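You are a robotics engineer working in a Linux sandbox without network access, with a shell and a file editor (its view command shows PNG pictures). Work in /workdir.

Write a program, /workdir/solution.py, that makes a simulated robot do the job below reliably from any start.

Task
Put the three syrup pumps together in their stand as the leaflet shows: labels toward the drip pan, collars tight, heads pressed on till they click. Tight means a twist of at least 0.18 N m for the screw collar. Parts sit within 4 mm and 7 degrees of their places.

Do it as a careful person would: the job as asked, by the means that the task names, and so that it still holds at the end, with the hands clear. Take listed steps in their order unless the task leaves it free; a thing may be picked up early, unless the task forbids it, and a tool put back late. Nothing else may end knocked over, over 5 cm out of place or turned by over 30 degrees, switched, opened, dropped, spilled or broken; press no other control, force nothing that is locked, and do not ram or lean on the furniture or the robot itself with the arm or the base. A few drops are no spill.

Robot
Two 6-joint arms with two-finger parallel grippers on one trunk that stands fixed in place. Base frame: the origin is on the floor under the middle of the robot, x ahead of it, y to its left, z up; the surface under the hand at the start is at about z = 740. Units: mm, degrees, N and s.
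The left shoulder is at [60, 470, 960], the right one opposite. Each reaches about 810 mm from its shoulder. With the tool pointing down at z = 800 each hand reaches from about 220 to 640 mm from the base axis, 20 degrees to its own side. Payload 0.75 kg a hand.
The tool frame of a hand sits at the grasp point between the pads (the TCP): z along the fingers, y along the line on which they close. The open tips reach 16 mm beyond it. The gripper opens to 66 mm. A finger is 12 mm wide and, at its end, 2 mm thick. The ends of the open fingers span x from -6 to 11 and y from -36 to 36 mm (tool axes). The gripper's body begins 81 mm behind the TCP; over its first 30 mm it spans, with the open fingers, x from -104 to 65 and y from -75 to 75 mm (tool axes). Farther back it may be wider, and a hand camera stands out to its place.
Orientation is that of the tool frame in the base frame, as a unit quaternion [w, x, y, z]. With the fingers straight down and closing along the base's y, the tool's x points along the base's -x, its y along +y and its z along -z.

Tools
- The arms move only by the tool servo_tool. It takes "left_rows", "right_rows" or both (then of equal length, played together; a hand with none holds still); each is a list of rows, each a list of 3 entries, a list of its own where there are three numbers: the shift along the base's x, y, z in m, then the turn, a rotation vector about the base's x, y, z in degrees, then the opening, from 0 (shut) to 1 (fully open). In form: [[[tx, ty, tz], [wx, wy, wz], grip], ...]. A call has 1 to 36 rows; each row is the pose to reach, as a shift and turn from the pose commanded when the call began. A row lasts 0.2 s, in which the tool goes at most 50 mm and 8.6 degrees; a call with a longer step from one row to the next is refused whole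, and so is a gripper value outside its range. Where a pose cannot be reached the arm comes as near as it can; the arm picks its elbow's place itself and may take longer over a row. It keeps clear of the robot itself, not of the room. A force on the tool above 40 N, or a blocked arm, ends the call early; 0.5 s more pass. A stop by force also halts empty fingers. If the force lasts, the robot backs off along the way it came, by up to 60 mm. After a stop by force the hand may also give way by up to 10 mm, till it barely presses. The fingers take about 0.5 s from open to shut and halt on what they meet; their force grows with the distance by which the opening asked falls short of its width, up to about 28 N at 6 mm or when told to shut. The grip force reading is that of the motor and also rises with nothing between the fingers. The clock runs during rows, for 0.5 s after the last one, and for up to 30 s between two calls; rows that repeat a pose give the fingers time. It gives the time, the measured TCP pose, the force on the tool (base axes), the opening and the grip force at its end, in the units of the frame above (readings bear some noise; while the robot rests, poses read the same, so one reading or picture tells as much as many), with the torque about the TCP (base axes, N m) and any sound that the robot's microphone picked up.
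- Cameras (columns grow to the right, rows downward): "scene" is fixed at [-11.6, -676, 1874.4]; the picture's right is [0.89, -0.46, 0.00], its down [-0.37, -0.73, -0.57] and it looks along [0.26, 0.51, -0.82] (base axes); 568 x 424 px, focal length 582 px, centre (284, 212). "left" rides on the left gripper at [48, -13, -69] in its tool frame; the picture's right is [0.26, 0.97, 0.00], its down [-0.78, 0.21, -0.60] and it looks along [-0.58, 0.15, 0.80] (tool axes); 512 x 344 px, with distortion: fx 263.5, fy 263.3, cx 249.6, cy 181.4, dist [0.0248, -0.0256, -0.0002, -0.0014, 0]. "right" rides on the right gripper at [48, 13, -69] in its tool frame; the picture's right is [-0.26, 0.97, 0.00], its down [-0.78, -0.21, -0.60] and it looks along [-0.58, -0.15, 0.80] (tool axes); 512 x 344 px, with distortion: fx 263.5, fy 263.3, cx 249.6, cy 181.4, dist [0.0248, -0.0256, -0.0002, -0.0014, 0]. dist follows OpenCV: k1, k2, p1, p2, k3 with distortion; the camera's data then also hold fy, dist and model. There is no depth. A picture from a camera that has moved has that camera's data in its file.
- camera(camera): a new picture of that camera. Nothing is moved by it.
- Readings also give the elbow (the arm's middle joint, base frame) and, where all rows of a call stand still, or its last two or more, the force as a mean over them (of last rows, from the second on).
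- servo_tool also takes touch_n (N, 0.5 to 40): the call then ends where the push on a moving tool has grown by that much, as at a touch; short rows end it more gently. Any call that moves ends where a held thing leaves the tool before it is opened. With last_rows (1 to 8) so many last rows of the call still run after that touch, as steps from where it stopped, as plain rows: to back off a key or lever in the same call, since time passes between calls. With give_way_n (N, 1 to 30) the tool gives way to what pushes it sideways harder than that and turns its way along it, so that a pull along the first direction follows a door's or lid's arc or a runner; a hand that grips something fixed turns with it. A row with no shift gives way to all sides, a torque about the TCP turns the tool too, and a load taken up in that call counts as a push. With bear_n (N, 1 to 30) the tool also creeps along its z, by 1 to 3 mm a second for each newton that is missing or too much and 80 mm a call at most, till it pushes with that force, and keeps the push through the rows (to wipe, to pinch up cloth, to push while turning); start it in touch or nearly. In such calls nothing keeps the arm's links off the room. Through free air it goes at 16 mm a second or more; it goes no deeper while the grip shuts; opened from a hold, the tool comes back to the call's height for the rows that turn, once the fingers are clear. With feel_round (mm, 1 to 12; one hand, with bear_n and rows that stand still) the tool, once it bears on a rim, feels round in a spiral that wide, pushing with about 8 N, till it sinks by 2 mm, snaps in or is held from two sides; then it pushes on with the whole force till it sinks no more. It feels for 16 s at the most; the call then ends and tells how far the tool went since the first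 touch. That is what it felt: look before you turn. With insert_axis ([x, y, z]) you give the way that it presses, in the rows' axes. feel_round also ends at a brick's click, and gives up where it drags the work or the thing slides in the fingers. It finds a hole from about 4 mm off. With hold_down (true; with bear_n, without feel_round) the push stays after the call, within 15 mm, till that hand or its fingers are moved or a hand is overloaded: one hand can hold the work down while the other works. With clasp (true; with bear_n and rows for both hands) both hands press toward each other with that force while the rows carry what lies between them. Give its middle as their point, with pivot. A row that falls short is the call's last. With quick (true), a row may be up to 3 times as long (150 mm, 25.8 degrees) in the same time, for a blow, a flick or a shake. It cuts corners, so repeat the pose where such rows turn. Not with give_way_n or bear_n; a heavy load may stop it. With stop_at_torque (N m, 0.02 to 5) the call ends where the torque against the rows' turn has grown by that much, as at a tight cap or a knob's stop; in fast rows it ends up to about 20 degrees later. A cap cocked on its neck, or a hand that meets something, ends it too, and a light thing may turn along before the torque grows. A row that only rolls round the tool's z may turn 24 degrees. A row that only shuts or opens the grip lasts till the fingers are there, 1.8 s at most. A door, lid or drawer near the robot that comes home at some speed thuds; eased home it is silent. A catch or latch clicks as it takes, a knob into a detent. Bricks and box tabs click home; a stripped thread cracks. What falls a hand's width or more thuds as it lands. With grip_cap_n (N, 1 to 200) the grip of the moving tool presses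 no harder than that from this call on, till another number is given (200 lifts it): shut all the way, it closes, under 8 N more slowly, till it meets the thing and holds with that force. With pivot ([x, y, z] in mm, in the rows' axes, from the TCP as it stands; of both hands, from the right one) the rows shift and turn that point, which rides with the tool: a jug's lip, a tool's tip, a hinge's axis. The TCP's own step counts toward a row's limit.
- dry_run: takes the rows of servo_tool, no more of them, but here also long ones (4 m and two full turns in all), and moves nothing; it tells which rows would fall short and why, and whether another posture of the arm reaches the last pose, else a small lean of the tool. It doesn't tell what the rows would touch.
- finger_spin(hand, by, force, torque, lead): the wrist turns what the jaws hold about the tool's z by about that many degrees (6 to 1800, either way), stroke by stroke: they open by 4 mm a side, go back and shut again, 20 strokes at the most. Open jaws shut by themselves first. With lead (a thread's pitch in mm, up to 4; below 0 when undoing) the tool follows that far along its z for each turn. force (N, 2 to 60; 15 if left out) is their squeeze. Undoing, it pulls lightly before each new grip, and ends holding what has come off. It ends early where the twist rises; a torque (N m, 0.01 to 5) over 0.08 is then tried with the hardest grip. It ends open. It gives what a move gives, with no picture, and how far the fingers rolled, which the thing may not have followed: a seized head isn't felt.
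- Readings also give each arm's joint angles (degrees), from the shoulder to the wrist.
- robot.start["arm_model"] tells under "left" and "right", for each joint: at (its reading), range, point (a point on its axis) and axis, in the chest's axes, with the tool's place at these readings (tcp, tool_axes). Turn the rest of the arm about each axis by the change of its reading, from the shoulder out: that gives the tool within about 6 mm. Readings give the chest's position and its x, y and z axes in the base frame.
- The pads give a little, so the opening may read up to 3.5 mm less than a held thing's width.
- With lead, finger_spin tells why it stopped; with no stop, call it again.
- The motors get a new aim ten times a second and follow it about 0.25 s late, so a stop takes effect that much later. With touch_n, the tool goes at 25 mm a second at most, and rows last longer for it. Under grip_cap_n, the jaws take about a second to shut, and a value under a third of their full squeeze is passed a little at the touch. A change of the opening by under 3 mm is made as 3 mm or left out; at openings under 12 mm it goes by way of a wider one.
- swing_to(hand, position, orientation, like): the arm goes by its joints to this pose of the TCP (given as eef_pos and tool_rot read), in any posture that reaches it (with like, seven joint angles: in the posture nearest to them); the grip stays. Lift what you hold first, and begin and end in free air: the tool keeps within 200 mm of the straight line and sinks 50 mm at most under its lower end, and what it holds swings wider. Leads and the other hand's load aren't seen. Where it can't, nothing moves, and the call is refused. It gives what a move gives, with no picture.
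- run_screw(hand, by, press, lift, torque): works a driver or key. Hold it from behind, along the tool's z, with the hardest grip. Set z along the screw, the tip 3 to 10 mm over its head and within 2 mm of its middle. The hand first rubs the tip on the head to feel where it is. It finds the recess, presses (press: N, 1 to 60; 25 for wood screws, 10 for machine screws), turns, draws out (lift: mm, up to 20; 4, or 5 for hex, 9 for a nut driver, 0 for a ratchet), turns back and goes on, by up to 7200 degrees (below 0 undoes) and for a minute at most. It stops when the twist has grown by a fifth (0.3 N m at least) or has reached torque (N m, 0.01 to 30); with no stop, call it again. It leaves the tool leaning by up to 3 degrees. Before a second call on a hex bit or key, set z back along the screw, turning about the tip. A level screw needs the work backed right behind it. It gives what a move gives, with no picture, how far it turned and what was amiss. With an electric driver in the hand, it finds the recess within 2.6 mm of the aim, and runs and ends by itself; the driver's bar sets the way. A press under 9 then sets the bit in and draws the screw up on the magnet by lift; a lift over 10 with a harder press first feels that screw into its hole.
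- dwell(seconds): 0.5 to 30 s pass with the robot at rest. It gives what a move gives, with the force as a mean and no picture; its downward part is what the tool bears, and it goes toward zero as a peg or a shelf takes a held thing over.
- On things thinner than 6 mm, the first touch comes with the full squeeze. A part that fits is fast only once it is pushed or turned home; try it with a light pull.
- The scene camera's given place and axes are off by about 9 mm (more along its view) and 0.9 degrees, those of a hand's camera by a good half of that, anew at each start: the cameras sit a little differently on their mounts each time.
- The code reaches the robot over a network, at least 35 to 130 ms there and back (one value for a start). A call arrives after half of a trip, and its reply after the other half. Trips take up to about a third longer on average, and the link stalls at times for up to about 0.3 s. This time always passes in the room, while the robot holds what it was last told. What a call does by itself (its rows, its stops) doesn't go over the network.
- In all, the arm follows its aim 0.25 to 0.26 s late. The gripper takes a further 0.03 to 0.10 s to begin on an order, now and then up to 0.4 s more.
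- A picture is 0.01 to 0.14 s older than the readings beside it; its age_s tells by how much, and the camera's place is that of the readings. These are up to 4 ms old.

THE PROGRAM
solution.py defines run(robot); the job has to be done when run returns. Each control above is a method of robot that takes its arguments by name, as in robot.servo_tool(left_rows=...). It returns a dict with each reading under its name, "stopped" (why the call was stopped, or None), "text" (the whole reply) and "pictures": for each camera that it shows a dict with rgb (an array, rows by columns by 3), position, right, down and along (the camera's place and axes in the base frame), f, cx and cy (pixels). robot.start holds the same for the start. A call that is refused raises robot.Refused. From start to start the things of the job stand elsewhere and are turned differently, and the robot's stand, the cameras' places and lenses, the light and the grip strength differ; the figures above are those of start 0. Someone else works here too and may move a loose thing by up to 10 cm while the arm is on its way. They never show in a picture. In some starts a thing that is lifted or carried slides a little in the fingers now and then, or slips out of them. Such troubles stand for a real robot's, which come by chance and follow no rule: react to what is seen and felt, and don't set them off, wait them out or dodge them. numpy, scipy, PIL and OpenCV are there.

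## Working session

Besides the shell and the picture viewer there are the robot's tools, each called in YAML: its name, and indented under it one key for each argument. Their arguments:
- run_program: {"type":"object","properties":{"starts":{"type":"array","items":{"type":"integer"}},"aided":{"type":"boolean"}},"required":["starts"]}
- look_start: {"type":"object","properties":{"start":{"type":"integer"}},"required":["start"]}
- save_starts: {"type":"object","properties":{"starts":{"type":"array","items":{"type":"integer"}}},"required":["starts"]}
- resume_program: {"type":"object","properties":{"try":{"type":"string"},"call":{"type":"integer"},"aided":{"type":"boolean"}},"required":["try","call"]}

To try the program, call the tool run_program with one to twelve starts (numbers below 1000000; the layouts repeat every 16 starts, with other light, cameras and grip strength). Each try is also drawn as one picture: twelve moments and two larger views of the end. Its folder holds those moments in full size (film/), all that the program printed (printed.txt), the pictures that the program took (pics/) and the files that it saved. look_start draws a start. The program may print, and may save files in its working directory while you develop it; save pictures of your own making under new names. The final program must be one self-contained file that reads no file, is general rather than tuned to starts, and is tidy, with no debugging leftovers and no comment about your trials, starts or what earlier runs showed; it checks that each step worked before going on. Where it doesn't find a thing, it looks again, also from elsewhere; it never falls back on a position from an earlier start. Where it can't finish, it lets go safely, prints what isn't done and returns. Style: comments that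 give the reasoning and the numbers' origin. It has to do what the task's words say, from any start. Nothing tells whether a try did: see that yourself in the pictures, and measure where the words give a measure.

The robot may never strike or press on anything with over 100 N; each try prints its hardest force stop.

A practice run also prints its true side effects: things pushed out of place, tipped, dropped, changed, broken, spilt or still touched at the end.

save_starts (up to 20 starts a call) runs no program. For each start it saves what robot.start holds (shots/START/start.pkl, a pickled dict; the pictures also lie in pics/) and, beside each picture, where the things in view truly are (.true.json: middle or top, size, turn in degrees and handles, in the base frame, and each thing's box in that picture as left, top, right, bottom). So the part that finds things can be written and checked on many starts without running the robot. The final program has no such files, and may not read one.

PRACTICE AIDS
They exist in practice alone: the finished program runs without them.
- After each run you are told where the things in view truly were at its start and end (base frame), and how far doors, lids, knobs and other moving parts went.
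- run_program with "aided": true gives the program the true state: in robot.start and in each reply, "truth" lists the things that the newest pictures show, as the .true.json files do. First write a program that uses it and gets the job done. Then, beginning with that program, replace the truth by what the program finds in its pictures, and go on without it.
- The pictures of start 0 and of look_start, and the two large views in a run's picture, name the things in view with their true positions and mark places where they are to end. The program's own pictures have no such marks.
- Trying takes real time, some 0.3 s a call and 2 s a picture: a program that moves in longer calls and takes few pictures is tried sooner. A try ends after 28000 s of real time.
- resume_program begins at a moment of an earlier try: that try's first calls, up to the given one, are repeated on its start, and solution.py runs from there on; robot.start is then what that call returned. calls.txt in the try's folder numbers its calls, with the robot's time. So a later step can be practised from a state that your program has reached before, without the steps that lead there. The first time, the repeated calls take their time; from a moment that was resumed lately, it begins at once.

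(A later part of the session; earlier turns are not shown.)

```bash
cd /workdir/dev/src; cat 30_view.py 45_find.py
```

```text
# --------------------------------------------------------------------------------------
# Fitting a shape to one picture
# --------------------------------------------------------------------------------------
FAINT = .03     # a step of 3 % in brightness per pixel counts as half an edge; grain stays below


def edge_field(logged, faint=FAINT):
    """Edge strength (0 to 1) times cosine and sine of twice the edge's angle, for each pixel."""
    gx, gy = (cv2.Sobel(logged, cv2.CV_32F, *order, scale=1 / 8) for order in ((1, 0), (0, 1)))
    ones = np.ones((1, 3), np.float32)
    xx, yy, xy = (cv2.transform(product, ones) for product in (gx * gx, gy * gy, gx * gy))
    total = xx + yy + faint ** 2
    return cv2.merge([(xx - yy) / total, 2 * xy / total])


def doubled(normal):
    return np.c_[normal[:, 0] ** 2 - normal[:, 1] ** 2, 2 * normal[:, 0] * normal[:, 1]].astype(np.float32)


def pick(image, x, y):
    return cv2.remap(image, x.astype(np.float32), y.astype(np.float32), cv2.INTER_LINEAR,
                     borderMode=cv2.BORDER_REPLICATE)


def camera_pose(picture):
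    axes = np.array([picture['right'], picture['down'], picture['along']]).T
    return frame(picture['position'], Rotation.from_matrix(axes).as_matrix())


class View:
    """One picture from a hand, with the joint angles and the opening at which it was taken."""

    def __init__(self, picture, side, q, width):
        self.side, self.q, self.width = side, q, width
        self.K = np.array([[picture['f'], 0, picture['cx']], [0, picture.get('fy', picture['f']), picture['cy']],
                           [0, 0, 1]])
        self.rgb = cv2.undistort(picture['rgb'], self.K, np.array(picture.get('dist', np.zeros(5)), float))
        # In logarithms an edge counts by its contrast, whatever the light; 40 keeps dark grain small.
        self.logged = np.log(cv2.GaussianBlur(self.rgb.astype(np.float32), (0, 0), .6) + 40)
        self.field = None
        self.mask()

    def mask(self, mount=None):
        """Leave out the picture's border and, given the camera's pose on the hand, the fingers."""
        self.free = np.zeros(self.rgb.shape[:2], np.uint8)
        self.free[5:-5, 5:-5] = 1
        for finger in [] if mount is None else finger_sections(self.width):
            for pair in zip(finger, finger[1:]):
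                hull = cv2.convexHull(np.round(self.project(mount, np.vstack(pair))).astype(np.int32))
                cv2.fillConvexPoly(self.free, hull, 0)
                cv2.polylines(self.free, [hull], True, 0, 8)

    def project(self, camera, points):
        p = (points - camera[:3, 3]) @ camera[:3, :3]
        return p[:, :2] / np.maximum(p[:, 2:], 5) * np.diag(self.K)[:2] + self.K[:2, 2]

    def shows(self, camera, points):
        u, v = np.clip(np.round(self.project(camera, points)), 0, np.array(self.free.shape[::-1]) - 1).astype(int).T
        return (self.free[v, u] > 0) & ((points - camera[:3, 3]) @ camera[:3, 2] > 20)

    def unhidden(self, camera, points, others):
        seen = self.shows(camera, points)
        for shape, pose in others:
            back = inv(pose)
            if seen.any():
                seen[seen] = ~shape.hides(app(back, camera[:3, 3]), app(back, points[seen]), grown=.7)
        return seen

    def colours(self, camera, points):
        u = self.project(camera, points)
        return pick(self.rgb, u[:, :1], u[:, 1:])[:, 0].astype(float)

    def steps(self, u, normal, span):
        """Offset along the normal, and strength, of the likeliest edge near each point."""
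        reach = int(2 * span + 2)
        k = np.arange(-reach - 1, reach + 1.1, .5)
        lines = u[:, None] + normal[:, None] * k[:, None]
        aside = (normal[:, ::-1] * [1.5, -1.5])[:, None]
        profile = sum(pick(self.logged, *np.moveaxis(lines + g * aside, -1, 0)) for g in (-1, 0, 1)) / 3
        slope = norm(profile[:, 3:] - profile[:, :-3]) / 1.5
        before, at, after = slope[:, :-2], slope[:, 1:-1], slope[:, 2:]
        offset = k[2:-3] + .25 + .25 * np.clip((after - before) / np.maximum(2 * at - after - before, 1e-6), -1, 1)
        strength = ((at >= before) & (at > after)) * at ** 2 / (at ** 2 + FAINT ** 2)
        best = np.arange(len(u)), (strength / (1 + (offset / span) ** 2)).argmax(1)
        return offset[best], strength[best]


class Fit:
    """Where a shape lies in a view, given a guess of its pose and that guess's covariance.

    `move` nudges the guess onto the picture; `weight` and `pull` are the picture's own part
    of the normal equations; `share` of the `count` visible edge points lie on an edge; `seen`
    is 1 where all of the shape, or plenty of a large one, is in sight.
    """

    def __init__(self, view, camera, shape, pose, cover, others=()):
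        self.view, self.camera, self.shape, self.pose, self.others = view, camera, shape, pose, others
        self.cover, self.move, self.share, self.count, self.seen, self.doubt = cover, np.zeros(6), 0., 0, 0., 0.
        if not self.choose():
            return
        self.doubt = doubt = self.pixels(cover)
        if doubt > 2.5:
            self.move = search([self], cover)
        stiff = np.linalg.inv(cover)
        for span, anew in ((3., doubt > 2.5), (2., False), (1.4, doubt > 1), (1., False), (.8, False)):
            if anew and not self.choose():
                return
            self.align(stiff, span)

    @property
    def grade(self):
        """About 1 where the thing is, about a half where it is not."""
        return self.share / self.shape.crisp

    @property
    def proof(self):
        """The grade, held down by the direction in which the edges fit worst."""
        spread = self.normal.T @ self.normal + 1e-6 * np.eye(2)
        worst = eigvalsh(self.normal.T @ (self.normal * self.hit[:, None]), spread)[0]
        return min(self.share, worst + self.shape.uneven) / self.shape.crisp

    @property
    def good(self):
        """The wider the search was, the more edges match by chance."""
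        return self.grade > .66 + .2 * np.clip((self.doubt - 3) / 12, 0, 1)

    def choose(self):
        """Take up to 300 of the edge points that can be seen at the present pose."""
        pose = nudge(self.pose, self.move)
        points, along, group = self.shape.outline(app(inv(pose), self.camera[:3, 3]))
        seen = np.flatnonzero(self.view.unhidden(self.camera, app(pose, points), self.others))
        self.seen = min(len(seen) / np.clip(len(points), 1, 350), 1)
        seen = seen[::len(seen) // 300 + 1]
        self.points, self.along, self.group, self.count = points[seen], along[seen], group[seen], len(seen)
        if self.count < 15:
            self.count = 0
            return False
        self.place()
        return True

    def place(self):
        """Where the points fall in the picture, and how they move there with the pose."""
        pose = nudge(self.pose, self.move)
        world = app(pose, self.points)
        self.u = self.view.project(self.camera, world)
        tangent = unit(self.view.project(self.camera, app(pose, self.points + .2 * self.along)) - self.u)
        self.normal = tangent[:, ::-1] * [1, -1]
        R = self.camera[:3, :3]
        p = (world - self.camera[:3, 3]) @ R
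        self.scale = self.view.K[0, 0] / p[:, 2]
        slide = (R.T[:2] - (p[:, :2] / p[:, 2:])[..., None] * R[:, 2]) * self.scale[:, None, None]
        swing = np.radians(np.cross((world - pose[:3, 3])[:, None], slide))
        swing -= self.shape.round * (swing @ pose[:3, 2:3]) * pose[:3, 2]       # a round thing's spin does not show
        self.motion = np.concatenate([slide, swing], axis=2)

    def pixels(self, cover):
        """How far the points may be off in the picture, for this covariance of the pose."""
        return np.sqrt(np.einsum('nai,ij,naj->', self.motion, cover, self.motion) / self.count)

    def scores(self, moves, blur):
        """For each move, how well the points would lie on a blurred edge picture."""
        view, few = self.view, slice(None, None, self.count // 120 + 1)
        if view.field is None:
            view.field = edge_field(view.logged) * view.free[..., None]
        u = self.u[few] + ((moves - self.move) @ self.motion[few].reshape(-1, 6).T).reshape(len(moves), -1, 2)
        found = pick(cv2.GaussianBlur(view.field, (0, 0), blur), u[..., 0], u[..., 1])
        return (found * doubled(self.normal[few])).sum(2).mean(1)

    def align(self, stiff, span):
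        offset, strength = self.view.steps(self.u, self.normal, span)
        J = np.einsum('na,nai->ni', self.normal, self.motion)
        offset = offset + J @ self.move
        for _ in range(3):
            miss = offset - J @ self.move
            trust = strength / (1 + (miss / (.7 * span)) ** 2)
            # All points of one edge share its errors: 0.3 px in the picture, 0.12 mm in the model.
            company = np.bincount(self.group, trust)[self.group]
            w = trust / (.5 ** 2 + company * (.3 ** 2 + (.12 * self.scale) ** 2))
            self.weight, self.pull = J.T @ (J * w[:, None]), J.T @ (w * offset)
            self.move = np.linalg.solve(self.weight + stiff, self.pull)
        self.hit = strength * (np.abs(offset - J @ self.move) < .8 + .25 * self.scale)
        self.share = self.hit.mean()
        self.place()


def search(fits, cover):
    """The move that suits some fits of one thing best: many are tried, then ever more finely round the best."""
    rng, root = np.random.default_rng(0), np.linalg.cholesky(cover).T
    doubts, shares = np.array([(fit.pixels(cover), fit.seen) for fit in fits]).T
    best, spread = np.zeros((1, 6)), 1.3
    while True:
        count = 3000 if doubts.max() * spread > 8 or len(fits) > 1 else 600
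        tries = np.vstack([best, best[rng.integers(len(best), size=count)] + spread * rng.standard_normal((count, 6))])
        scores = [fit.scores(tries @ root, np.clip(doubt * spread / 7, 1., 4.)) for fit, doubt in zip(fits, doubts)]
        best = tries[np.argsort(.002 * (tries ** 2).sum(1) - shares @ scores / shares.sum())[:12 * len(fits)]]
        if doubts.max() * spread < 3 / len(fits):
            return best[0] @ root
        spread /= 2.5 ** (1 / len(fits))


def joint_grade(fits):
    """A little of nothing is counted in, so that a glimpse alone never convinces."""
    return sum(fit.proof * fit.seen for fit in fits) / (sum(fit.seen for fit in fits) + .1)


# --------------------------------------------------------------------------------------
# Finding things whose place is not known
# --------------------------------------------------------------------------------------
def resting(kind, *turns):
    """The pose of a thing that lies on the plane z = 0 after turns about x, y and z."""
    T = np.eye(4)
    for axis, degrees in turns:
        T = T @ spin(axis, degrees)
    return raised(T, -app(T, SHAPES[kind].skin)[:, 2].min())


# Upright first. A pump lies on its flange and the end of its tube, a head on its side and its spout.
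RESTS = {kind: [np.eye(4)] for kind in SHAPES}
RESTS['bottle'] += [resting('bottle', (0, 90))]
RESTS['pump'] = [resting('pump', (0, 83))]
RESTS['collar'] += [resting('collar', (0, 90)), resting('collar', (0, 180))]
RESTS['head'] += [resting('head', (1, 90), (2, 11)), resting('head', (1, -90), (2, -11)), resting('head', (1, 180))]
# Astride the board's edge, which is 10 mm high, a small part leans by so much as its width gives.
LEANING = {'head': [resting('head', (2, way), (0, 25), (2, -way)) for way in range(0, 360, 60)],
           'collar': [resting('collar', (0, 18))]}
PERIODS = {'stand': 360, 'head': 360, 'pump': 360}      # the others look the same after half a turn

# Colours against the board's, as logarithms: brightness, green over red, blue over red.
DARK, PALE = (-1.15, .05, .28), (.05, .09, .37)
COLOURS = {'head': DARK, 'grate': DARK, 'collar': PALE, 'pan': PALE, 'pump': PALE, 'rack': PALE,
           'stand': (-1., .19, .6), 'honey': (-.6, -.44, -1.3), 'mustard': (-.36, -.04, -1.), 'molasses': (-1.2, -.24, -.32)}
COLOUR_SPREAD = (.6, .2, .35)


class Search:
    """Looks for things in some views of a patch of the table.

    Each view is laid flat on planes at many heights. On the plane at an edge's true height
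    all views agree on it, and there a thing's level edges can be matched at every place and turn.
    """
    CELL, STEP = 2., 4.

    def __init__(self, world, views, low, high):
        self.world, self.views = world, [(view, world.camera(view)) for view in views]
        self.low, self.size = np.array(low), tuple(int(n) for n in np.subtract(high, low) / self.CELL)
        self.layers = {}

    def layer(self, level):
        if level not in self.layers:
            plane = np.c_[self.CELL * np.eye(4, 2), np.r_[self.low, TABLE + level * self.STEP, 1]]
            total, count = np.zeros(self.size[::-1] + (2,), np.float32), .7
            for view, camera in self.views:
                M = view.K @ inv(camera)[:3] @ plane
                flat, free = (cv2.warpPerspective(image, M, self.size, flags=cv2.WARP_INVERSE_MAP | cv2.INTER_LINEAR)
                              for image in (view.logged, view.free))
                depth = M[2, 0] * np.arange(self.size[0]) + M[2, 1] * np.arange(self.size[1])[:, None] + M[2, 2]
                # Beyond half a metre a pixel is larger than a cell.
                weight = (free * (depth > 0) * np.clip((520 - depth) / 200, 0, 1)).astype(np.float32)
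                total += edge_field(flat, .04) * weight[..., None]
                count = count + weight
            self.layers[level] = total / np.atleast_3d(count)
        return self.layers[level]

    def match(self, points, along):
        """How well edge points with these directions fit, for each place in the patch."""
        (w, h), score = self.size, np.zeros(self.size[::-1], np.float32)
        cells = np.round((points - TABLE * UP) / [self.CELL, self.CELL, self.STEP]).astype(int)
        for (i, j, level), way in zip(cells, -doubled(along) / len(points)):
            if abs(i) < w and abs(j) < h:
                part = self.layer(level)[max(j, 0):h + min(j, 0), max(i, 0):w + min(i, 0)]
                score[max(-j, 0):h - max(j, 0), max(-i, 0):w - max(i, 0)] += cv2.transform(part, way[None])
        return score

    def guesses(self, kind, rest, heights):
        """The poses, resting so on one of these heights, at which the most edges show; best first."""
        shape, found = SHAPES[kind], []
        points, along, _ = shape.outline(app(inv(rest), app(rest, shape.middle) + 600 * UP))
        along = along @ rest[:3, :3].T
        level = np.flatnonzero(np.abs(along[:, 2]) < .5)
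        level = level[np.linspace(0, len(level) - 1, min(len(level), 70)).astype(int)]
        # From one turn to the next the thing's ends move by two cells.
        turns = np.arange(0, PERIODS.get(kind, 180), np.degrees(2 * self.CELL / shape.reach))
        for height in heights:
            best, which = np.full(self.size[::-1], -1, np.float32), np.zeros(self.size[::-1])
            for turn in turns:
                T = upright(0, 0, height, turn)
                score = self.match(app(T @ rest, points[level]), unit(along[level, :2]) @ T[:2, :2].T)
                which[score > best] = turn
                best = np.maximum(best, score)
            for j, i in np.argwhere((best == cv2.dilate(best, np.ones((7, 7)))) & (best > .35 * best.max())):
                found.append((best[j, i], upright(*self.low + self.CELL * np.array([i, j]), height, which[j, i]) @ rest))
        return [pose for _, pose in sorted(found, key=lambda guess: -guess[0])[:300]]

    def nearest(self, shape, pose):
        """Up to six views that show the thing, nearest first."""
        points = app(pose, shape.skin)
        distances = [norm(camera[:3, 3] - points.mean(0)) for _, camera in self.views]
        return [self.views[i] for i in np.argsort(distances) if distances[i] < 400 + shape.reach
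                and self.views[i][0].shows(self.views[i][1], points).mean() > min(.3, 30 / shape.reach)][:6]

    def possible(self, thing, pose):
        """Whether a thing at this pose would rest on something, cut into nothing and have its colour."""
        name, shape = thing.name, thing.shape
        if name not in COLOURS:
            return True
        points = app(pose, shape.skin)
        depth, aside, _ = app(inv(self.world.things[1].pose @ EASEL_PLACE), points.mean(0))
        if depth > 0 and abs(aside) < EASEL.high[1]:
            return False        # that is a drawing on the leaflet
        column, gaps = np.vstack([points + UP * h for h in (0, 4, 8, 12)]), [np.inf]
        for other in self.world.in_place():
            if other.kind == thing.kind and norm(other.middle - app(pose, shape.middle)) < 24:
                return False    # that is the other one once more
            if other.kind != 'board' and norm(other.middle - points.mean(0)) < other.shape.reach + shape.reach + 5:
                gaps += [other.shape.distance(app(inv(other.pose), column)).min(),
                         shape.distance(app(inv(pose) @ other.pose, other.shape.skin)).min()]
        foot = points[:, 2].min()
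        if min(gaps) < -3 or foot < TABLE - 12 or (foot > BOARD + 9 and min(gaps) > 6):
            return False
        if name == 'stand' and len(self.world.load_of(thing)) > 1:
            return True
        inside, misfits = .3 * points.mean(0) + .7 * points, []
        for view, camera in self.nearest(shape, pose):
            shown = view.shows(camera, inside)
            if shown.any():
                red, green, blue = np.median(view.colours(camera, inside[shown]), 0) / self.world.wood[view.side] + .01
                tone = np.log([(red + green + blue) / 3, green / red, blue / red])
                misfits.append(norm((tone - COLOURS[name]) / COLOUR_SPREAD))
        # In some of the views another thing may stand in front.
        return len(misfits) > 0 and np.percentile(misfits, 30) < 1.2

    def fits(self, thing, pose, doubt, **options):
        """Fits to the nearest views, with what sits on the thing taken along."""
        load = [(other.shape, pose @ inv(thing.pose) @ other.pose) for other in self.world.load_of(thing)[1:]]
        fits = [self.world.fit(view, thing.shape, pose, doubt, screens=load, **options)
                for view, _ in self.nearest(thing.shape, pose)]
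        return [fit for fit in fits if fit.count]

    def confirm(self, thing, pose):
        """Fit a guess to the nearest views together; gives its grade and the pose."""
        world, shape = self.world, thing.shape
        doubt = np.repeat([3., min(np.degrees(6 / shape.reach), 10)], 3)
        for narrowing in (1, 1, .4, .1):
            fits = self.fits(thing, pose, doubt * narrowing)
            weight, pull = np.diag(doubt ** -2), np.zeros(6)
            for fit in fits:
                trust = np.linalg.inv(np.eye(6) + fit.weight @ fit.H @ world.P @ fit.H.T) * fit.share ** 2
                weight, pull = weight + trust @ fit.weight, pull + trust @ fit.pull
            pose = nudge(pose, np.linalg.solve(weight, pull))
        # A pose that hovers or is sunk in has probably taken one parallel edge for another.
        return joint_grade(fits) - .01 * np.clip(abs(self.hover(thing, pose)) - 6, 0, 10), pose

    def hover(self, thing, pose):
        """How high above the ground a thing at this pose would be; at the board's edge there is no telling."""
        height, margin = self.world.ground(app(pose, thing.shape.middle))
        return (app(pose, thing.shape.skin)[:, 2].min() - height) * (margin > 12)

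    def matches(self, thing, rests, heights, astride=False):
        found = []
        for rest in rests:
            guesses = (pose for pose in self.guesses(thing.kind, rest, heights)
                       if not (astride and self.world.ground(pose[:3, 3])[1] > 20)
                       and self.hover(thing, pose) > -5 and self.possible(thing, pose))
            found += [self.confirm(thing, pose) for pose in itertools.islice(guesses, 3 if astride else 8)]
        return found

    def find(self, thing, heights):
        """The likeliest poses of a thing, each with its grade, best first."""
        found = self.matches(thing, RESTS[thing.kind], heights)
        if not any(grade > .9 for grade, _ in found):
            found += self.matches(thing, LEANING.get(thing.kind, []), [TABLE], astride=True)
        # A thing that no hand has had is all the more likely to stand upright.
        return sorted(found, key=lambda match: handicap(match[1]) * (1 if thing.handled else 4) - match[0])
```

```bash
cd /workdir/dev/src; cat 40_world.py
```

```text
# --------------------------------------------------------------------------------------
# What the program believes: the arms' reading errors and the pose of each thing
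# --------------------------------------------------------------------------------------
SYRUPS = ('honey', 'mustard', 'molasses')       # the leaflet's order, from the pan's side left to right
PLAY = np.array([.5, .5, .3, .2, .2, .7])       # how closely a part lies where its base holds it, in mm and degrees
LOST = [30, 30, 15, 10, 10, 20]                 # so much doubt that the pictures alone decide


def handicap(pose):
    """What a pose's grade loses for lying or being upside down, as a thing seldom is."""
    return np.interp(tilt_of(pose), [30, 90, 135], [0, .03, .06])


class Thing:
    def __init__(self, name, slot):
        self.name, self.kind = name, 'bottle' if name in SYRUPS else name
        self.shape, self.slot = SHAPES[self.kind], slot
        self.lost = True            # its place is not known
        self.misses = 0             # pictures in a row that should have shown it and did not
        self.faces = np.zeros(4)    # of a bottle: the evidence for the label on each face
        self.pose = np.eye(4)       # in the base frame, or in the tool frame while it is held
        self.holder = None          # the side of the hand that holds it
        self.base = None            # the thing that it sits in or on
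        self.firm = False           # known to stand level, or to be seated on its base
        self.fast = False           # screwed tight, clicked on or built upon, and never to be lifted again
        self.shunned = 0.           # an extra cost for grips like those that failed where it now lies
        self.handled = False        # it has been in a hand
        self.bumped = False         # it has struck something while held
        self.searches = 0           # how often it has been sought in vain

    @property
    def middle(self):
        return app(self.pose, self.shape.middle)

    @property
    def squared(self):
        """The pose to grip it by: a pan that leans a little is taken as if level, and the pads right it."""
        if self.kind == 'pan' and tilt_of(self.pose) < 12:
            return upright(*self.pose[:3, 3], yaw_of(self.pose))
        return self.pose

    @property
    def leeway(self):
        """How it may have moved unnoticed; between the pads it slides along them, and swings only after a bump."""
        if self.holder:
            return np.array([3, .3, 4, 1, 9 if self.bumped else 1, 5])
        turn = min(np.degrees(4 / self.shape.reach), 6)
        if self.firm:
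            return 2 * PLAY if self.base else np.array([4, 4, .4, .2, .2, turn])
        return np.array([3, 3, 3, 4, 4, turn])

    def whereabouts(self):
        """Poses near which it may lie, the likeliest first, each with how far off it may be."""
        if tilt_of(self.pose) < 8 and not self.firm:
            yield upright(*self.pose[:3, 3], yaw_of(self.pose)), self.leeway * [1, 1, .2, .05, .05, 1]
        yield self.pose, self.leeway
        yield self.pose, 2.5 * self.leeway
        if self.kind == 'head' and not self.base:       # from afar it looks much the same whichever side is up
            for roll in (180, 90, -90):
                yield self.pose @ frame(11 * UP) @ spin(1, roll) @ frame(-11 * UP), np.array([5, 5, 8, 15, 15, 15])


class Body:
    """One arm's geometry with the errors of its readings.

    The errors are an offset for each joint, a shift of the whole arm, the camera's shift and
    turn on its mount, and a small part of the joint offsets that wanders with the posture.
    """
    OFFSETS, SHIFT, MOUNT, WANDER = slice(0, 6), slice(6, 9), slice(9, 15), slice(15, 21)
    # The hand lies "mostly 2 to 6 degrees" off, most of it at the wrist; the camera is
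    # off by some mm, more along its view, and by half a degree.
    DOUBT = np.array([1, 1.2, 1.5, 2.5, 2.5, 2.5, 5, 5, 6, 3.5, 3.5, 9, .5, .5, .5] + [.06] * 6)

    def __init__(self, start, side, slot):
        self.side, self.slot = side, slot
        self.links = Linkage(start, side)
        self.errors = np.zeros(21)
        self.q = self.seen_at = self.links.read(start, side)
        self.nominal = inv(self.links.forward(self.q)[0]) @ camera_pose(start['pictures'][side])

    @property
    def offsets(self):
        return self.errors[self.OFFSETS] + self.errors[self.WANDER]

    @property
    def mount(self):
        d = self.errors[self.MOUNT]
        return self.nominal @ frame(d[:3], rot(d[3:]))

    def tool(self, q=None):
        """Where the tool truly is at these readings."""
        return shifted(self.links.forward((self.q if q is None else q) + self.offsets)[0], self.errors[self.SHIFT])

    def solve(self, T):
        """The readings at which the tool truly has this pose."""
        return self.links.inverse(shifted(T, -self.errors[self.SHIFT])) - self.offsets


class World:
    """A Kalman filter over both arms' errors and all things' poses, fed by the edges in pictures."""

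    def __init__(self, start):
        self.bodies = {side: Body(start, side, slice(21 * i, 21 * i + 21)) for i, side in enumerate(('left', 'right'))}
        names = ('stand', 'board', 'rack', 'pan', 'grate') + SYRUPS + ('pump', 'collar', 'head') * 3
        self.things = [Thing(name, slice(42 + 6 * i, 48 + 6 * i)) for i, name in enumerate(names)]
        self.P = np.diag(np.r_[Body.DOUBT, Body.DOUBT, LOST * len(names)] ** 2)
        self.wood = {}      # the board's colour in each camera
        for pump, x in zip(self.all('pump'), (-50, 0, 50)):
            self.put(pump, frame((x, 0, 8)), [1, 1, .5, .5, .5, .01], base=self.all('rack')[0])
            pump.lost = pump.firm = True

    def put(self, thing, pose, doubt, holder=None, base=None, hand=None):
        """Start a thing afresh at a pose, to within these standard deviations from the hand or else its base."""
        thing.pose, thing.holder, thing.base = pose, holder, base
        thing.lost, thing.firm, thing.bumped, thing.misses, thing.shunned = False, False, False, 0, 0.
        G = np.eye(len(self.P))
        G[thing.slot] = self.hand_motion(hand, hand.q, pose[:3, 3]) if hand else 0
        if base:
            G[thing.slot, base.slot] = carry(pose[:3, 3] - base.pose[:3, 3])
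        self.P = G @ self.P @ G.T
        self.P[thing.slot, thing.slot] += np.diag(np.square(doubt))

    def move(self, thing, pose):
        """The thing has turned up at another pose, and what sits on it has gone along."""
        change = pose @ inv(thing.pose)
        for other in self.load_of(thing):
            other.pose, other.lost, other.misses = change @ other.pose, False, 0

    def lose(self, thing):
        thing.pose, thing.holder, thing.base, thing.firm = self.where(thing), None, None, False
        thing.faces[:] = 0
        self.loosen(thing, LOST)
        for other in self.load_of(thing):
            other.lost = True

    def all(self, kind):
        return [thing for thing in self.things if kind in (thing.kind, thing.name)]

    def known(self):
        return [thing for thing in self.things if not thing.lost]

    def in_place(self):
        return [thing for thing in self.known() if not thing.holder]

    def where(self, thing):
        return self.bodies[thing.holder].tool() @ thing.pose if thing.holder else thing.pose

    def load_of(self, thing):
        """The thing and all that sits on it."""
        return [thing] + [t for other in self.things if other.base is thing for t in self.load_of(other)]

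    def loosen(self, thing, doubt):
        """The thing may have moved by so much, and what sits on it along with it."""
        G, pivot = np.zeros((len(self.P), 6)), PAD if thing.holder else thing.pose[:3, 3]
        for other in self.load_of(thing):
            G[other.slot] = carry(other.pose[:3, 3] - pivot) * doubt
        self.P += G @ G.T

    def hand_motion(self, body, q, at):
        """How the errors shift and turn the hand at a point."""
        H = np.zeros((6, len(self.P)))
        own = H[:, body.slot]
        own[:, body.OFFSETS] = own[:, body.WANDER] = body.links.jacobian(q + body.offsets, at - body.errors[body.SHIFT])
        own[:3, body.SHIFT] = np.eye(3)
        return H

    def mount_motion(self, body, camera, at):
        H = np.zeros((6, len(self.P)))
        H[:, body.slot][:, body.MOUNT] = carry(at - camera[:3, 3]) @ np.kron(np.eye(2), camera[:3, :3])
        return H

    def camera(self, view):
        body = self.bodies[view.side]
        return body.tool(view.q) @ body.mount

    def fit(self, view, shape, pose, doubt=np.zeros(6), thing=None, believed=True, screens=()):
        """Fit a shape at a pose with some doubt; if the pose is `believed`, with the filter's doubt on top."""
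        body, camera, at = self.bodies[view.side], self.camera(view), pose[:3, 3]
        H = -self.hand_motion(body, view.q, at) - self.mount_motion(body, camera, at)
        if thing and thing.holder:
            holder = self.bodies[thing.holder]
            H += self.hand_motion(holder, holder.q, at)
            H[:, thing.slot] = np.kron(np.eye(2), holder.tool()[:3, :3])
        elif thing:
            H[:, thing.slot] = np.eye(6)
        cover = believed * H @ self.P @ H.T + np.diag(np.square(doubt) + 1e-4)
        fit = Fit(view, camera, shape, pose, cover, self.in_front(camera, shape, pose, thing) + list(screens))
        fit.H = H
        return fit

    def in_front(self, camera, shape, pose, but=None):
        """The things that may hide some of a shape from a camera."""
        def cone(shape, pose):
            sight = app(pose, shape.middle) - camera[:3, 3]
            return unit(sight), np.arcsin(min(shape.reach / norm(sight), 1))
        axis, half = cone(shape, pose)
        others = [(t.shape, self.where(t)) for t in self.known() if t is not but]
        return [other for other, (a, h) in zip(others, (cone(*o) for o in others))
                if np.arccos(np.clip(a @ axis, -1, 1)) < half + h]

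    def update(self, H, weight, pull):
        PH = self.P @ H.T
        gain = PH @ np.linalg.inv(np.eye(len(H)) + weight @ H @ PH)
        change = gain @ pull
        self.P -= gain @ weight @ PH.T
        self.P = (self.P + self.P.T) / 2
        for body in self.bodies.values():
            body.errors += change[body.slot]
        for thing in self.things:
            thing.pose = nudge(thing.pose, change[thing.slot])

    def pin(self, thing, pose, doubt):
        """Take it as known that the thing has this pose, on its base if any, to within these standard deviations."""
        H, thing.firm = np.eye(len(self.P))[thing.slot], True
        if thing.base:
            H[:, thing.base.slot] = -carry(thing.pose[:3, 3] - thing.base.pose[:3, 3])
        weight = np.diag(1 / np.square(doubt))
        self.update(H, weight, weight @ gap(pose, thing.pose))

    def ground(self, point):
        """The height of the board or the table under a point, and how far away the board's edge is."""
        beyond = (np.abs(app(inv(self.things[1].pose), point)) - SHAPES['board'].high)[:2].max()
        return BOARD if beyond < 4 else TABLE, abs(beyond)

    def level(self, thing):
        """What stands about upright on the ground is exactly level and at the ground's height."""
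        foot, reach = thing.pose[:3, 3], thing.shape.reach
        height, margin = self.ground(foot)
        # Astride the board's edge a thing leans by at least twice this limit.
        limit = 8 if margin > (10 if height == BOARD else reach) else min(8, 200 / reach)
        propped = any(other.shape.distance(app(inv(other.pose), foot)) < 6 for other in self.in_place()
                      if other.kind != 'board' and other not in self.load_of(thing))
        if thing.base or propped or tilt_of(thing.pose) > limit or abs(foot[2] - height) > 14:
            return
        if abs(foot[2] - height) > 3.5 + 2.5 * np.sqrt(self.P[thing.slot, thing.slot][2, 2]):
            self.loosen(thing, [4, 4, 8, 4, 4, 1])      # too far off to be blamed on the arm
        self.pin(thing, upright(*foot[:2], height, yaw_of(thing.pose)), [1e3, 1e3, .2, .1, .1, 1e3])

    def adopt(self, thing, fits):
        """Take in several fits of a thing at once."""
        fits = [fit for fit in fits if fit.good]
        if fits:
            self.update(np.vstack([fit.H for fit in fits]), block_diag(*[fit.weight for fit in fits]),
                        np.concatenate([fit.pull for fit in fits]))
        self.level(thing)
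        for fit in fits * (thing.kind == 'bottle'):
            self.see_label(fit.view, thing)

    def measure(self, thing, views):
        """Whether one pose of a thing suits several views; in a single one, any parallel edge may pass for its own."""
        def fits_at(part, pose):
            fits = [self.fit(view, part.shape, pose, .7 * PLAY, part, believed=False) for view in views]
            return [fit for fit in fits if fit.count]

        tries = []
        for pose, leeway in thing.whereabouts():
            fits = fits_at(thing, pose)
            for width in (1, .4, .12) if leeway[0] > 4 else (1, .3):
                if fits:
                    pose = nudge(pose, search(fits, np.diag((width * leeway) ** 2)))
                    fits = fits_at(thing, pose)
            tries.append((joint_grade(fits) * (len(fits) > 1) - .03 * min(len(tries), 2) - handicap(pose), pose, fits, leeway))
            if max(found[0] for found in tries) > .93 - .02 * len(tries):
                break
        grade, pose, fits, leeway = max(tries, key=lambda found: found[0])
        # Bottles hide and shade much of their stand, so they vouch for it.
        vouching = [fit for bottle in self.all('bottle') if bottle.base is thing
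                    for fit in fits_at(bottle, pose @ inv(thing.pose) @ bottle.pose)]
        if max(grade, (grade + joint_grade(vouching)) / 2) < (.67 if thing.kind == 'pump' and thing.base else .74):
            return False        # the lower bar is for a pump, of which little shows above its base
        self.move(thing, pose)
        self.loosen(thing, np.minimum(leeway, thing.leeway))
        self.adopt(thing, fits)
        if thing.base and leeway[3] < 1:
            thing.firm = True
        return True

    def see_fingers(self, view):
        """The fingers' outline tells how the camera sits on the hand."""
        body = self.bodies[view.side]
        view.mask()
        H = -self.mount_motion(body, body.mount, np.zeros(3))
        fit = Fit(view, body.mount, finger_edges(view.width), np.eye(4), H @ self.P @ H.T + 1e-4 * np.eye(6))
        view.field = None
        if fit.share > .7:
            self.update(H, fit.weight, fit.pull)

    def see(self, view, things=None):
        """Correct everything by one picture; gives the fit of each thing that it should show."""
        body = self.bodies[view.side]
        # The wandering part is forgotten over some 25 degrees of travel, and a little at each picture.
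        keep = min(.97, np.exp(-norm(view.q - body.seen_at) / 25))
        body.seen_at = view.q
        wander = np.arange(len(self.P))[body.slot][body.WANDER]
        body.errors[body.WANDER] *= keep
        self.P[wander] *= keep
        self.P[:, wander] *= keep
        self.P[wander, wander] += (1 - keep ** 2) * body.DOUBT[body.WANDER] ** 2
        view.mask(body.mount)
        fits = {}
        # Large things first: they steady the camera's pose for the small ones.
        for thing in sorted(self.known() if things is None else things, key=lambda t: (t.kind == 'board', -t.shape.reach)):
            fit = self.fit(view, thing.shape, self.where(thing), thing=thing)
            # So little of a held pan shows, and that so close up, that it would only mislead.
            if not fit.count or (thing.holder and thing.kind == 'pan'):
                continue
            clear = (fit.seen > .5 or thing.holder) and fit.scale.mean() > .7
            if clear and fit.grade < .92 and thing.kind != 'board':
                before = self.P.copy()
                self.loosen(thing, thing.leeway)
                wider = self.fit(view, thing.shape, self.where(thing), thing=thing)
                better = wider.grade > max(fit.grade + .1, .85 if thing.holder else .9)
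                fit, self.P = (wider, self.P) if better else (fit, before)
            fits[thing] = fit
            if fit.good and (fit.grade > .8 or not thing.holder):
                self.update(fit.H, fit.weight, fit.pull)
                thing.misses = 0
                if thing.kind == 'bottle':
                    self.see_label(view, thing)
            elif clear:
                thing.misses += 1
        return fits

    def see_label(self, view, bottle):
        """No syrup has any blue in it, so the white label stands out from the face below it in blue."""
        camera, pose = self.camera(view), self.where(bottle)
        others = self.in_front(camera, bottle.shape, pose, bottle)
        for face in range(4):
            T = pose @ spin(2, 90 * face)
            points = app(T, lattice([-25], [29, 33, 41, 44, 53, 56], np.linspace(-16, 16, 6))[:, [2, 0, 1]])
            sight = camera[:3, 3] - points.mean(0)
            facing = -unit(sight) @ T[:3, 1]
            shown = view.unhidden(camera, points, others)
            if facing > .25 and norm(sight) < 420 and shown[:12].mean() > .45 and shown[12:].mean() > .45:
                blue = view.colours(camera, points)[:, 2] / self.wood[view.side][2]
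                step = np.median(blue[12:][shown[12:]]) - np.median(blue[:12][shown[:12]])
                # A label makes 0.4 to 1 of the board's blue, a bare face about none.
                bottle.faces[face] += np.clip((step - .28) * 9, -2.5, 4) * min(2 * facing, 1) * shown.mean()
```

```bash
cd /workdir/dev/src; cat 50_arm.py 60_plan.py 70_move.py
```

```text
# --------------------------------------------------------------------------------------
# Moving a soft arm to within a fraction of a millimetre
# --------------------------------------------------------------------------------------
OPEN = 66.


class Arm:
    """Aims each joint past its target by what sag and friction will take away again."""
    STIFFNESS = np.radians([200, 285, 227, 60, 60, 20])     # N m per degree

    def __init__(self, robot, body):
        self.robot, self.body, self.side, self.links = robot, body, body.side, body.links
        self.opening = OPEN
        self.held, self.grasp = None, 0.    # the thing in the fingers, and their opening as they took it
        self.parked = False
        self.take(robot.start)
        self.resume()

    def resume(self):
        """At the start and after a stop, the arm hangs at rest under its command."""
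        self.aim = self.body.q + self.sag(self.body.q)      # the commanded pose, as joint angles
        self.way = np.zeros(6)                              # how each joint last moved
        self.bias = self.free_bias = np.zeros(6)            # the lag that no model explains: now, and in free air

    def take(self, reply):
        self.body.q = self.links.read(reply, self.side)
        self.width = reply[self.side + '_gripper_width']
        self.reply = reply

    @property
    def empty(self):
        """Whether the fingers have closed further than what they took would let them."""
        return self.width < self.grasp - min(4, .6 * self.grasp)

    def stretch(self, q):
        a, b = self.links.lengths[:2] * np.sin(np.radians([q[1] + self.links.crook, q[1] + q[2]]))
        return (a + b - 450) / 100

    def sag(self, q):
        return np.array([0, -.58, .1, 0, 0, 0]) * self.stretch(q) - [0, .8, .4, 0, 0, 0]

    def friction(self, q):
        """Half of each joint's dead band, taken a little small so that a reversal never overshoots."""
        return .85 * np.array([.27, .77 + .16 * self.stretch(q), .3, .15, .08, .3])

    def follow(self, path, force=0., **options):
        """Run through joint angles, one to a row, and end pushing down with a force."""
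        aims, last = [self.aim], self.body.q
        for i, q in enumerate(path):
            moving = np.abs(q - last) > .06
            self.way, last = np.where(moving, np.sign(q - last), self.way), np.where(moving, q, last)
            push = np.degrees(self.links.jacobian(q)[2]) * -1e-3 * np.ravel(force)[min(i, np.size(force) - 1)]
            aim = q + self.bias + self.sag(q) + self.friction(q) * self.way + push / self.STIFFNESS
            aims += self.rows(aims[-1], aim)
        # The robot solves for its joints anew only when 0.4 degrees or 1 mm are missing;
        # a last row that rolls by more than that makes it take up the whole aim.
        aims.insert(-1, aims[-1] - [0, 0, 0, 0, 0, .85 * (self.way[5] or 1)])
        aims = np.array(aims)
        while len(aims) > 1:
            # A call has 36 rows at most, and its turns are told from where it began, so they stay well under 180.
            turns = [norm(self.step(aims[0], aim)[3:]) for aim in aims[1:37]]
            count = int(np.cumprod(np.less(turns, 120)).sum())
            self.send(aims[1:count + 1], **options)
            aims = aims[count:]

    def step(self, a, b):
        return gap(self.links.forward(b)[0], self.links.forward(a)[0])

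    def rows(self, a, b):
        """The way between two aims in steps within a row's limits of 50 mm and 8.6 degrees."""
        step = self.step(a, b)
        if norm(step[:3]) < 44 and norm(step[3:]) < 7 and norm(b - a) < 30:
            return [b]
        return self.rows(a, (a + b) / 2) + self.rows((a + b) / 2, b)

    def send(self, aims, **options):
        steps = [self.step(self.aim, aim) for aim in aims]
        rows = [[(d[:3] / 1000).tolist(), d[3:].tolist(), self.opening / OPEN] for d in steps]
        try:
            self.take(self.robot.servo_tool(**{self.side + '_rows': rows}, **options))
        except self.robot.Refused as refusal:
            raise Trouble(str(refusal))
        self.aim = aims[-1]
        stopped = self.reply['stopped']
        if stopped and 'torque grew' not in stopped:
            self.resume()
            raise Trouble(stopped)

    def set_fingers(self, opening, **options):
        self.opening = min(opening, OPEN)
        self.send([self.aim], **options)

    def relax(self):
        """Aim at the middle of each joint's dead band: the hand then stays put and presses on nothing."""
        self.way = np.zeros(6)
        self.follow([self.body.q])

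    def roll(self, by, step, **options):
        """Turn the last joint alone, so many degrees to a row."""
        start, rows = self.aim, int(np.ceil(abs(by) / step))
        for aims in np.array_split(np.linspace(start, start + [0, 0, 0, 0, 0, by], rows + 1)[1:],
                                   int(max(rows / 36.1, abs(by) / 160)) + 1):
            self.send(aims, **options)
            if self.reply['stopped']:
                self.aim = np.r_[start[:5], self.body.q[5]]
                break

    def twist(self):
        """The torque of the last joint in N m, as the mean of some readings."""
        moments = [self.reply[self.side + '_moment']]
        moments += [self.robot.dwell(seconds=.5)[self.side + '_moment'] for _ in range(2)]
        return -np.mean(moments, 0) @ self.pose()[:3, 2]

    def pose(self):
        return self.body.tool()

    def glide(self, goal, pace=6., learn=True, **options):
        """A straight move at `pace` mm a row, slowing at the end so that the joints do not swing on."""
        start = self.pose()
        d = gap(goal, start)
        rows = int(max(norm(d[:3]) / pace, norm(d[3:]) / 3)) + 1
        shares = np.sin(np.linspace(0, np.pi / 2, rows + rows // 2 + 1)[1:])
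        path = self.body.solve(np.array([nudge(start, d * share) for share in shares]))
        self.follow(path, **options)
        if learn:
            self.learn(path[-1])

    def learn(self, wanted, free=False):
        """Aim off by the last miss. Near things it may be a touch, so there the push is kept to some 10 N."""
        # Each move ends 0.1 to 0.2 degrees astray by chance, so a small miss is only half believed.
        miss = wanted - self.body.q
        bias = self.bias + np.clip(miss, -2, 2) * np.where(np.abs(miss) > .35, .85, .5)
        self.free_bias = bias if free else self.free_bias
        self.bias = np.clip(bias, self.free_bias - .9, self.free_bias + .9)

    def settle(self, goal, within=1., points=np.zeros((1, 3)), tries=6):
        """Come down to a pose until some points that ride with the hand are within so many mm sideways.

        Each joint takes a short run-up the way it will go on, so its friction has no slack left.
        """
        q = self.body.solve(goal)
        back = self.body.solve(raised(goal, 6)) - q
        back = np.sign(back + 1e-3) * np.maximum(np.abs(back), .35)
        bias, blocked = self.bias, 0
        for _ in range(tries):
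            self.follow([q + back * share for share in (1, 1, .5, .15, 0)])
            self.learn(q)
            miss = app(goal, points) - app(self.pose(), points)
            if norm(miss[:, :2]).max() < within and np.abs(miss[:, 2]).max() < 2 and norm(gap(goal, self.pose())[3:]) < 1:
                return
            blocked += miss[:, 2].mean() < -2.5
            if blocked == 3:
                self.bias = bias
                return


# --------------------------------------------------------------------------------------
# Planning: what the arms reach, what the hands would touch, where to grip
# --------------------------------------------------------------------------------------
HIGH = 940.     # with the tool this high, the fingers pass over a finished bottle (892) by 30 mm


def as_balls(points):
    return np.pad(points, ((0, 0), (0, 1)))


def hand_balls(width):
    """The hand as balls (x, y, z, radius) in the tool frame."""
    corners = finger_sections(width)
    fingers = [a + (b - a) * share for finger in corners for a, b in zip(finger, finger[1:]) for share in (0, .5)]
    fingers = np.vstack([np.vstack([c, (c[:2] + c[2:]) / 2]) for c in fingers])
    rail = lattice([-12, 12], np.linspace(-63, 63, 8), [-94], [15])
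    cameras = np.vstack([lattice([54], [-13, 13], [-78], [14]), lattice([-88, -66], [-9, 9], [-118], [20])])
    wrist = [[0, 0, -125, 38], [0, 0, -165, 42], [0, 0, -200, 45]]
    return np.vstack([as_balls(fingers), rail, cameras, wrist])


FOREARM = lattice([0], [0], [-40, -80, -120, -160], [30])       # balls back from the wrist


def room(poses, balls, obstacles, far=40., table=True):
    """For each pose of the balls, the least distance to the obstacles or the table, up to `far`."""
    points = np.einsum('nij,bj->nbi', poses[:, :3, :3], balls[:, :3]) + poses[:, None, :3, 3]
    radii = np.broadcast_to(balls[:, 3], points.shape[:2])
    least = np.minimum(points[..., 2] - radii - (TABLE if table else 0), far)
    for shape, pose in obstacles:
        local = (points - pose[:3, 3]) @ pose[:3, :3]
        near = np.maximum(shape.low - local, local - shape.high).max(-1) - radii < far
        if near.any():
            least[near] = np.minimum(least[near], shape.distance(local[near]) - radii[near])
    return least.min(1)


def strain(body, poses):
    """How awkward the arm is at each pose: about 0 at ease, infinite out of range.

    A nearly straight elbow or wrist turns the joints' friction into large errors of the hand.
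    """
    q = body.solve(poses)
    bend = np.minimum(q[..., 2], q[..., 2] + body.offsets[2]) - body.links.crook
    spare = np.minimum(q - body.links.range[:, 0], body.links.range[:, 1] - q).min(-1)
    inside = (spare > 2.5) & (bend > 17) & (q[..., 2] < 160) & (q[..., 4] > 15) & (np.abs(q[..., 3]) < 100)
    cost = (np.maximum(55 - bend, 0) / 25) ** 2 + (np.maximum(40 - q[..., 4], 0) / 20) ** 2 + (q[..., 3] / 70) ** 2
    return np.where(inside, cost + (q[..., 5] / 200) ** 2 + (np.maximum(9 - spare, 0) / 4) ** 2, np.inf)


def effort(body, poses):
    """The strain, and the lean of the tool: an upright hand sees and places best."""
    return strain(body, poses) + ((180 - tilt_of(poses)) / 35) ** 2


class Grips:
    """Ways to hold a thing: the tool's pose in its frame, the width gripped, the opening beforehand."""

    def __init__(self, *spots):
        rows = [(frame(place) @ spin(1, sum(roll)) @ spin(2, yaw) @ spin(1, 180 - lean) @ frame(-PAD), width, cost)
                for place, yaws, leans, width, cost, *roll in spots for yaw in yaws for lean in leans]
        self.holds, self.widths, self.costs = (np.array(column) for column in zip(*rows))
        self.costs = self.costs.astype(float)
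        self.openings = np.minimum(self.widths + 16, OPEN)

    def keep_off(self, points, radius):
        """Rule out the grips for fitting whose fingers would come within a millimetre of a rod through some points."""
        for i in np.flatnonzero(self.costs < FETCH):
            x, y, z = app(inv(self.holds[i]), points).T
            height, aside = TIP - z, np.abs(y) - self.widths[i] / 2
            x0, x1, y0, y1 = (np.interp(height, SECTIONS[:, 0], column) for column in SECTIONS.T[1:])
            spare = np.max([x0 - x, x - x1, y0 - aside, aside - y1, -height], 0).min() - radius
            self.costs[i] += 1.5 / spare ** 2 if spare > 1 else np.inf

    def likeness(self, grip):
        """1 for the grips that put the fingers where this one does, falling to 0 some 25 degrees or 4 mm away."""
        apart = inv(self.holds[grip] @ frame(PAD)) @ self.holds @ frame(PAD)
        turned = np.degrees(np.arccos(np.minimum(np.abs(apart[:, 1, 1]), 1))) + tilt_of(apart)
        return np.exp(-(turned / 25) ** 2 - (norm(apart[:, :3, 3]) / 4) ** 2)


FETCH = 5       # the cost of a grip that serves to fetch a part, but not to fit it
AROUND = np.arange(0, 360, 15)
ALONG, ACROSS = (0, 180), (90, 270)     # the fingers close along the part's y, or across it
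LEANS = (0, 10, 20, 28, 36, 44, -12)
ANY_LEAN = LEANS + (50, -28, -46, -54, -62, -76, -90, 62, 76, 90, 105, 120, 134, 180, -160, -136, -118)
# Each spot: where the pads go, the hand's turns and leans, the width there, a cost, and maybe a roll of the hand.
GRIPS = {
    'stand': Grips(*[((x, 30, 25), ACROSS, LEANS, 26, .3) for x in (-39, 39)],
                   *[((x, 1.2, 25), ALONG, LEANS, 6, abs(x) / 39) for x in (-78, 0, 78)], ((0, 58.8, 25), ALONG, LEANS, 6, 1.5)),
    'rack': Grips(*[((x, 0, 82), ALONG, LEANS, 44, abs(x) / 60) for x in (-60, -25, 25, 60)]),
    # By the neck, or, to stand it up again, by the body near its centre of weight.
    'bottle': Grips(((0, 0, 81), AROUND, ANY_LEAN, 26, 0), ((0, 0, 50), ALONG + ACROSS, ANY_LEAN, 50, 2)),
    # Round the whole pan the rear finger would meet the bottles, so it is pinched by a wall.
    'pan': Grips(*[((x, y, 14), ALONG, LEANS, 2, abs(x) / 40) for x in (-35, 0, 35) for y in (-23, 23)]),
    'grate': Grips(((0, 0, 22), ALONG, LEANS, 11, 0), ((0, 0, 22), ACROSS, LEANS, 28, .5)),
    'pump': Grips(((0, 0, 89), AROUND, ANY_LEAN, 13.4, 0)),
    # The highest grips are for a part beside the board, whose edge would stop the fingertips.
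    'collar': Grips(((0, 0, 11), AROUND, ANY_LEAN, 36, 0), ((0, 0, 7.5), AROUND[::2], ANY_LEAN, 36, 1),
                    ((0, 0, 18), AROUND[::2], ANY_LEAN, 36, 3)),
    # By the cap, across the spout; a head that lies is taken with one finger beside the spout, or by the spout.
    'head': Grips(((0, 0, 13), [a + b for a in ACROSS for b in range(-36, 37, 12)], ANY_LEAN, 24, 0),
                  ((0, 0, 18.5), [a + b for a in ACROSS for b in (-24, 0, 24)], ANY_LEAN, 24, 3),
                  ((0, 0, 5.5), ALONG, (-136, -118, -105, -90, -76, -62, 76, 90, 105, 120, 134), 24, FETCH),
                  ((0, 0, 5.5), (12, 168), (-118, -90, -76, -62, 105, 120), 24, FETCH),
                  ((0, 0, 5.5), (192, 348), (-118, -105, 62, 76, 90, 120), 24, FETCH),
                  *[((0, -35, 17), ACROSS, ANY_LEAN, 5.4, FETCH, roll) for roll in range(-36, 37, 12)]),
}
GRIPS['head'].keep_off(lattice([0], np.linspace(-48, -14, 12), [17]), 2.7)     # a finger on the spout would turn it
# A head that is let go with this lean rights itself; it would fall over from about 43 degrees on.
RIGHTING = [resting('head', (1, lean)) for lean in (-27, 27)]


def come_to_rest(pose):
    """The pose that a thing takes after it is let go on the board."""
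    return upright(*pose[:2, 3], BOARD, yaw_of(pose)) if 10 < tilt_of(pose) < 30 else pose


# --------------------------------------------------------------------------------------
# Getting about
# --------------------------------------------------------------------------------------
class Mover:
    def __init__(self, robot):
        self.robot = robot
        self.world = World(robot.start)
        self.arms = [Arm(robot, body) for body in self.world.bodies.values()]
        self.stand, self.board = self.world.things[:2]

    def obstacles(self, but=()):
        fixed = [(BEAM, np.eye(4)), (WALL, frame((0, self.board.pose[1, 3], 0)))]
        fixed += [(EASEL, self.board.pose @ EASEL_PLACE)] * (not self.board.lost)
        return [(thing.shape, thing.pose) for thing in self.world.in_place() if thing not in but] + fixed

    def balls(self, arm):
        """The hand and what it holds."""
        balls = hand_balls(max(arm.width, arm.opening))
        if arm.held:
            balls = np.vstack([balls, as_balls(app(arm.held.pose, arm.held.shape.skin))])
        return balls

    def lifted(self, arm, pose, by):
        """Joint angles for a pose raised by so much, drawn in toward the shoulder if that is too far."""
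        pose = raised(pose, by)
        wrist = app(pose, -UP * arm.links.lengths[2]) - arm.links.shoulder
        level = np.sqrt(max(.98 * arm.links.lengths[:2].sum() ** 2 - wrist[2] ** 2, 1))
        return arm.body.solve(shifted(pose, np.r_[wrist[:2] * min(level / norm(wrist[:2]) - 1, 0), 0]))

    def travel(self, arm, goal, floor=0.):
        for other in self.arms:
            if other is not arm:
                self.park(other)
        arm.parked = False
        self.go(arm, goal, floor)

    def park(self, arm):
        """Out to its own side, high above everything."""
        if not arm.parked:
            self.go(arm, upright(330, arm.links.shoulder[1], 1030) @ spin(1, 180), HIGH)
            arm.parked = True

    def go(self, arm, goal, floor):
        """Up, across and down again, no higher than it takes to pass everything by 20 mm."""
        start, balls, obstacles = arm.pose(), self.balls(arm), self.obstacles()
        heights = np.array([start[2, 3], goal[2, 3]])
        enough = 20
        if norm(gap(goal, start) / [40, 40, 100, 20, 20, 20]) < 1:
            enough = min(20, room(np.array([start, goal]), balls, obstacles).min() - 1)
        for level in np.arange(max(heights.min(), floor), 1200, 15):
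            rises = np.maximum(level - heights, 0)
            across = np.linspace(self.lifted(arm, start, rises[0]), self.lifted(arm, goal, rises[1]), 25)
            if room(np.array([arm.body.tool(q) for q in across]), balls, obstacles).min() >= enough:
                break
        way = np.array([arm.body.q] + [self.lifted(arm, start, h) for h in np.linspace(0, rises[0], 6)[1:]] +
                       list(across) + [self.lifted(arm, goal, h) for h in np.linspace(rises[1], 0, 6)[1:]])
        poses = np.array([arm.links.forward(q)[0] for q in way])
        steps = np.array([gap(a, b) for a, b in zip(poses[1:], poses)])
        # On average 22 mm or 4.5 degrees to a row, starting and ending softly.
        clock = np.r_[0, np.cumsum(np.maximum(norm(steps[:, :3]) / 22, norm(steps[:, 3:]) / 4.5) + 1e-6)]
        ticks = clock[-1] * (1 - np.cos(np.linspace(0, np.pi, int(clock[-1]) + 4)[1:])) / 2
        arm.follow(np.array([np.interp(ticks, clock, joint) for joint in way.T]).T)
        arm.learn(way[-1], free=True)
```

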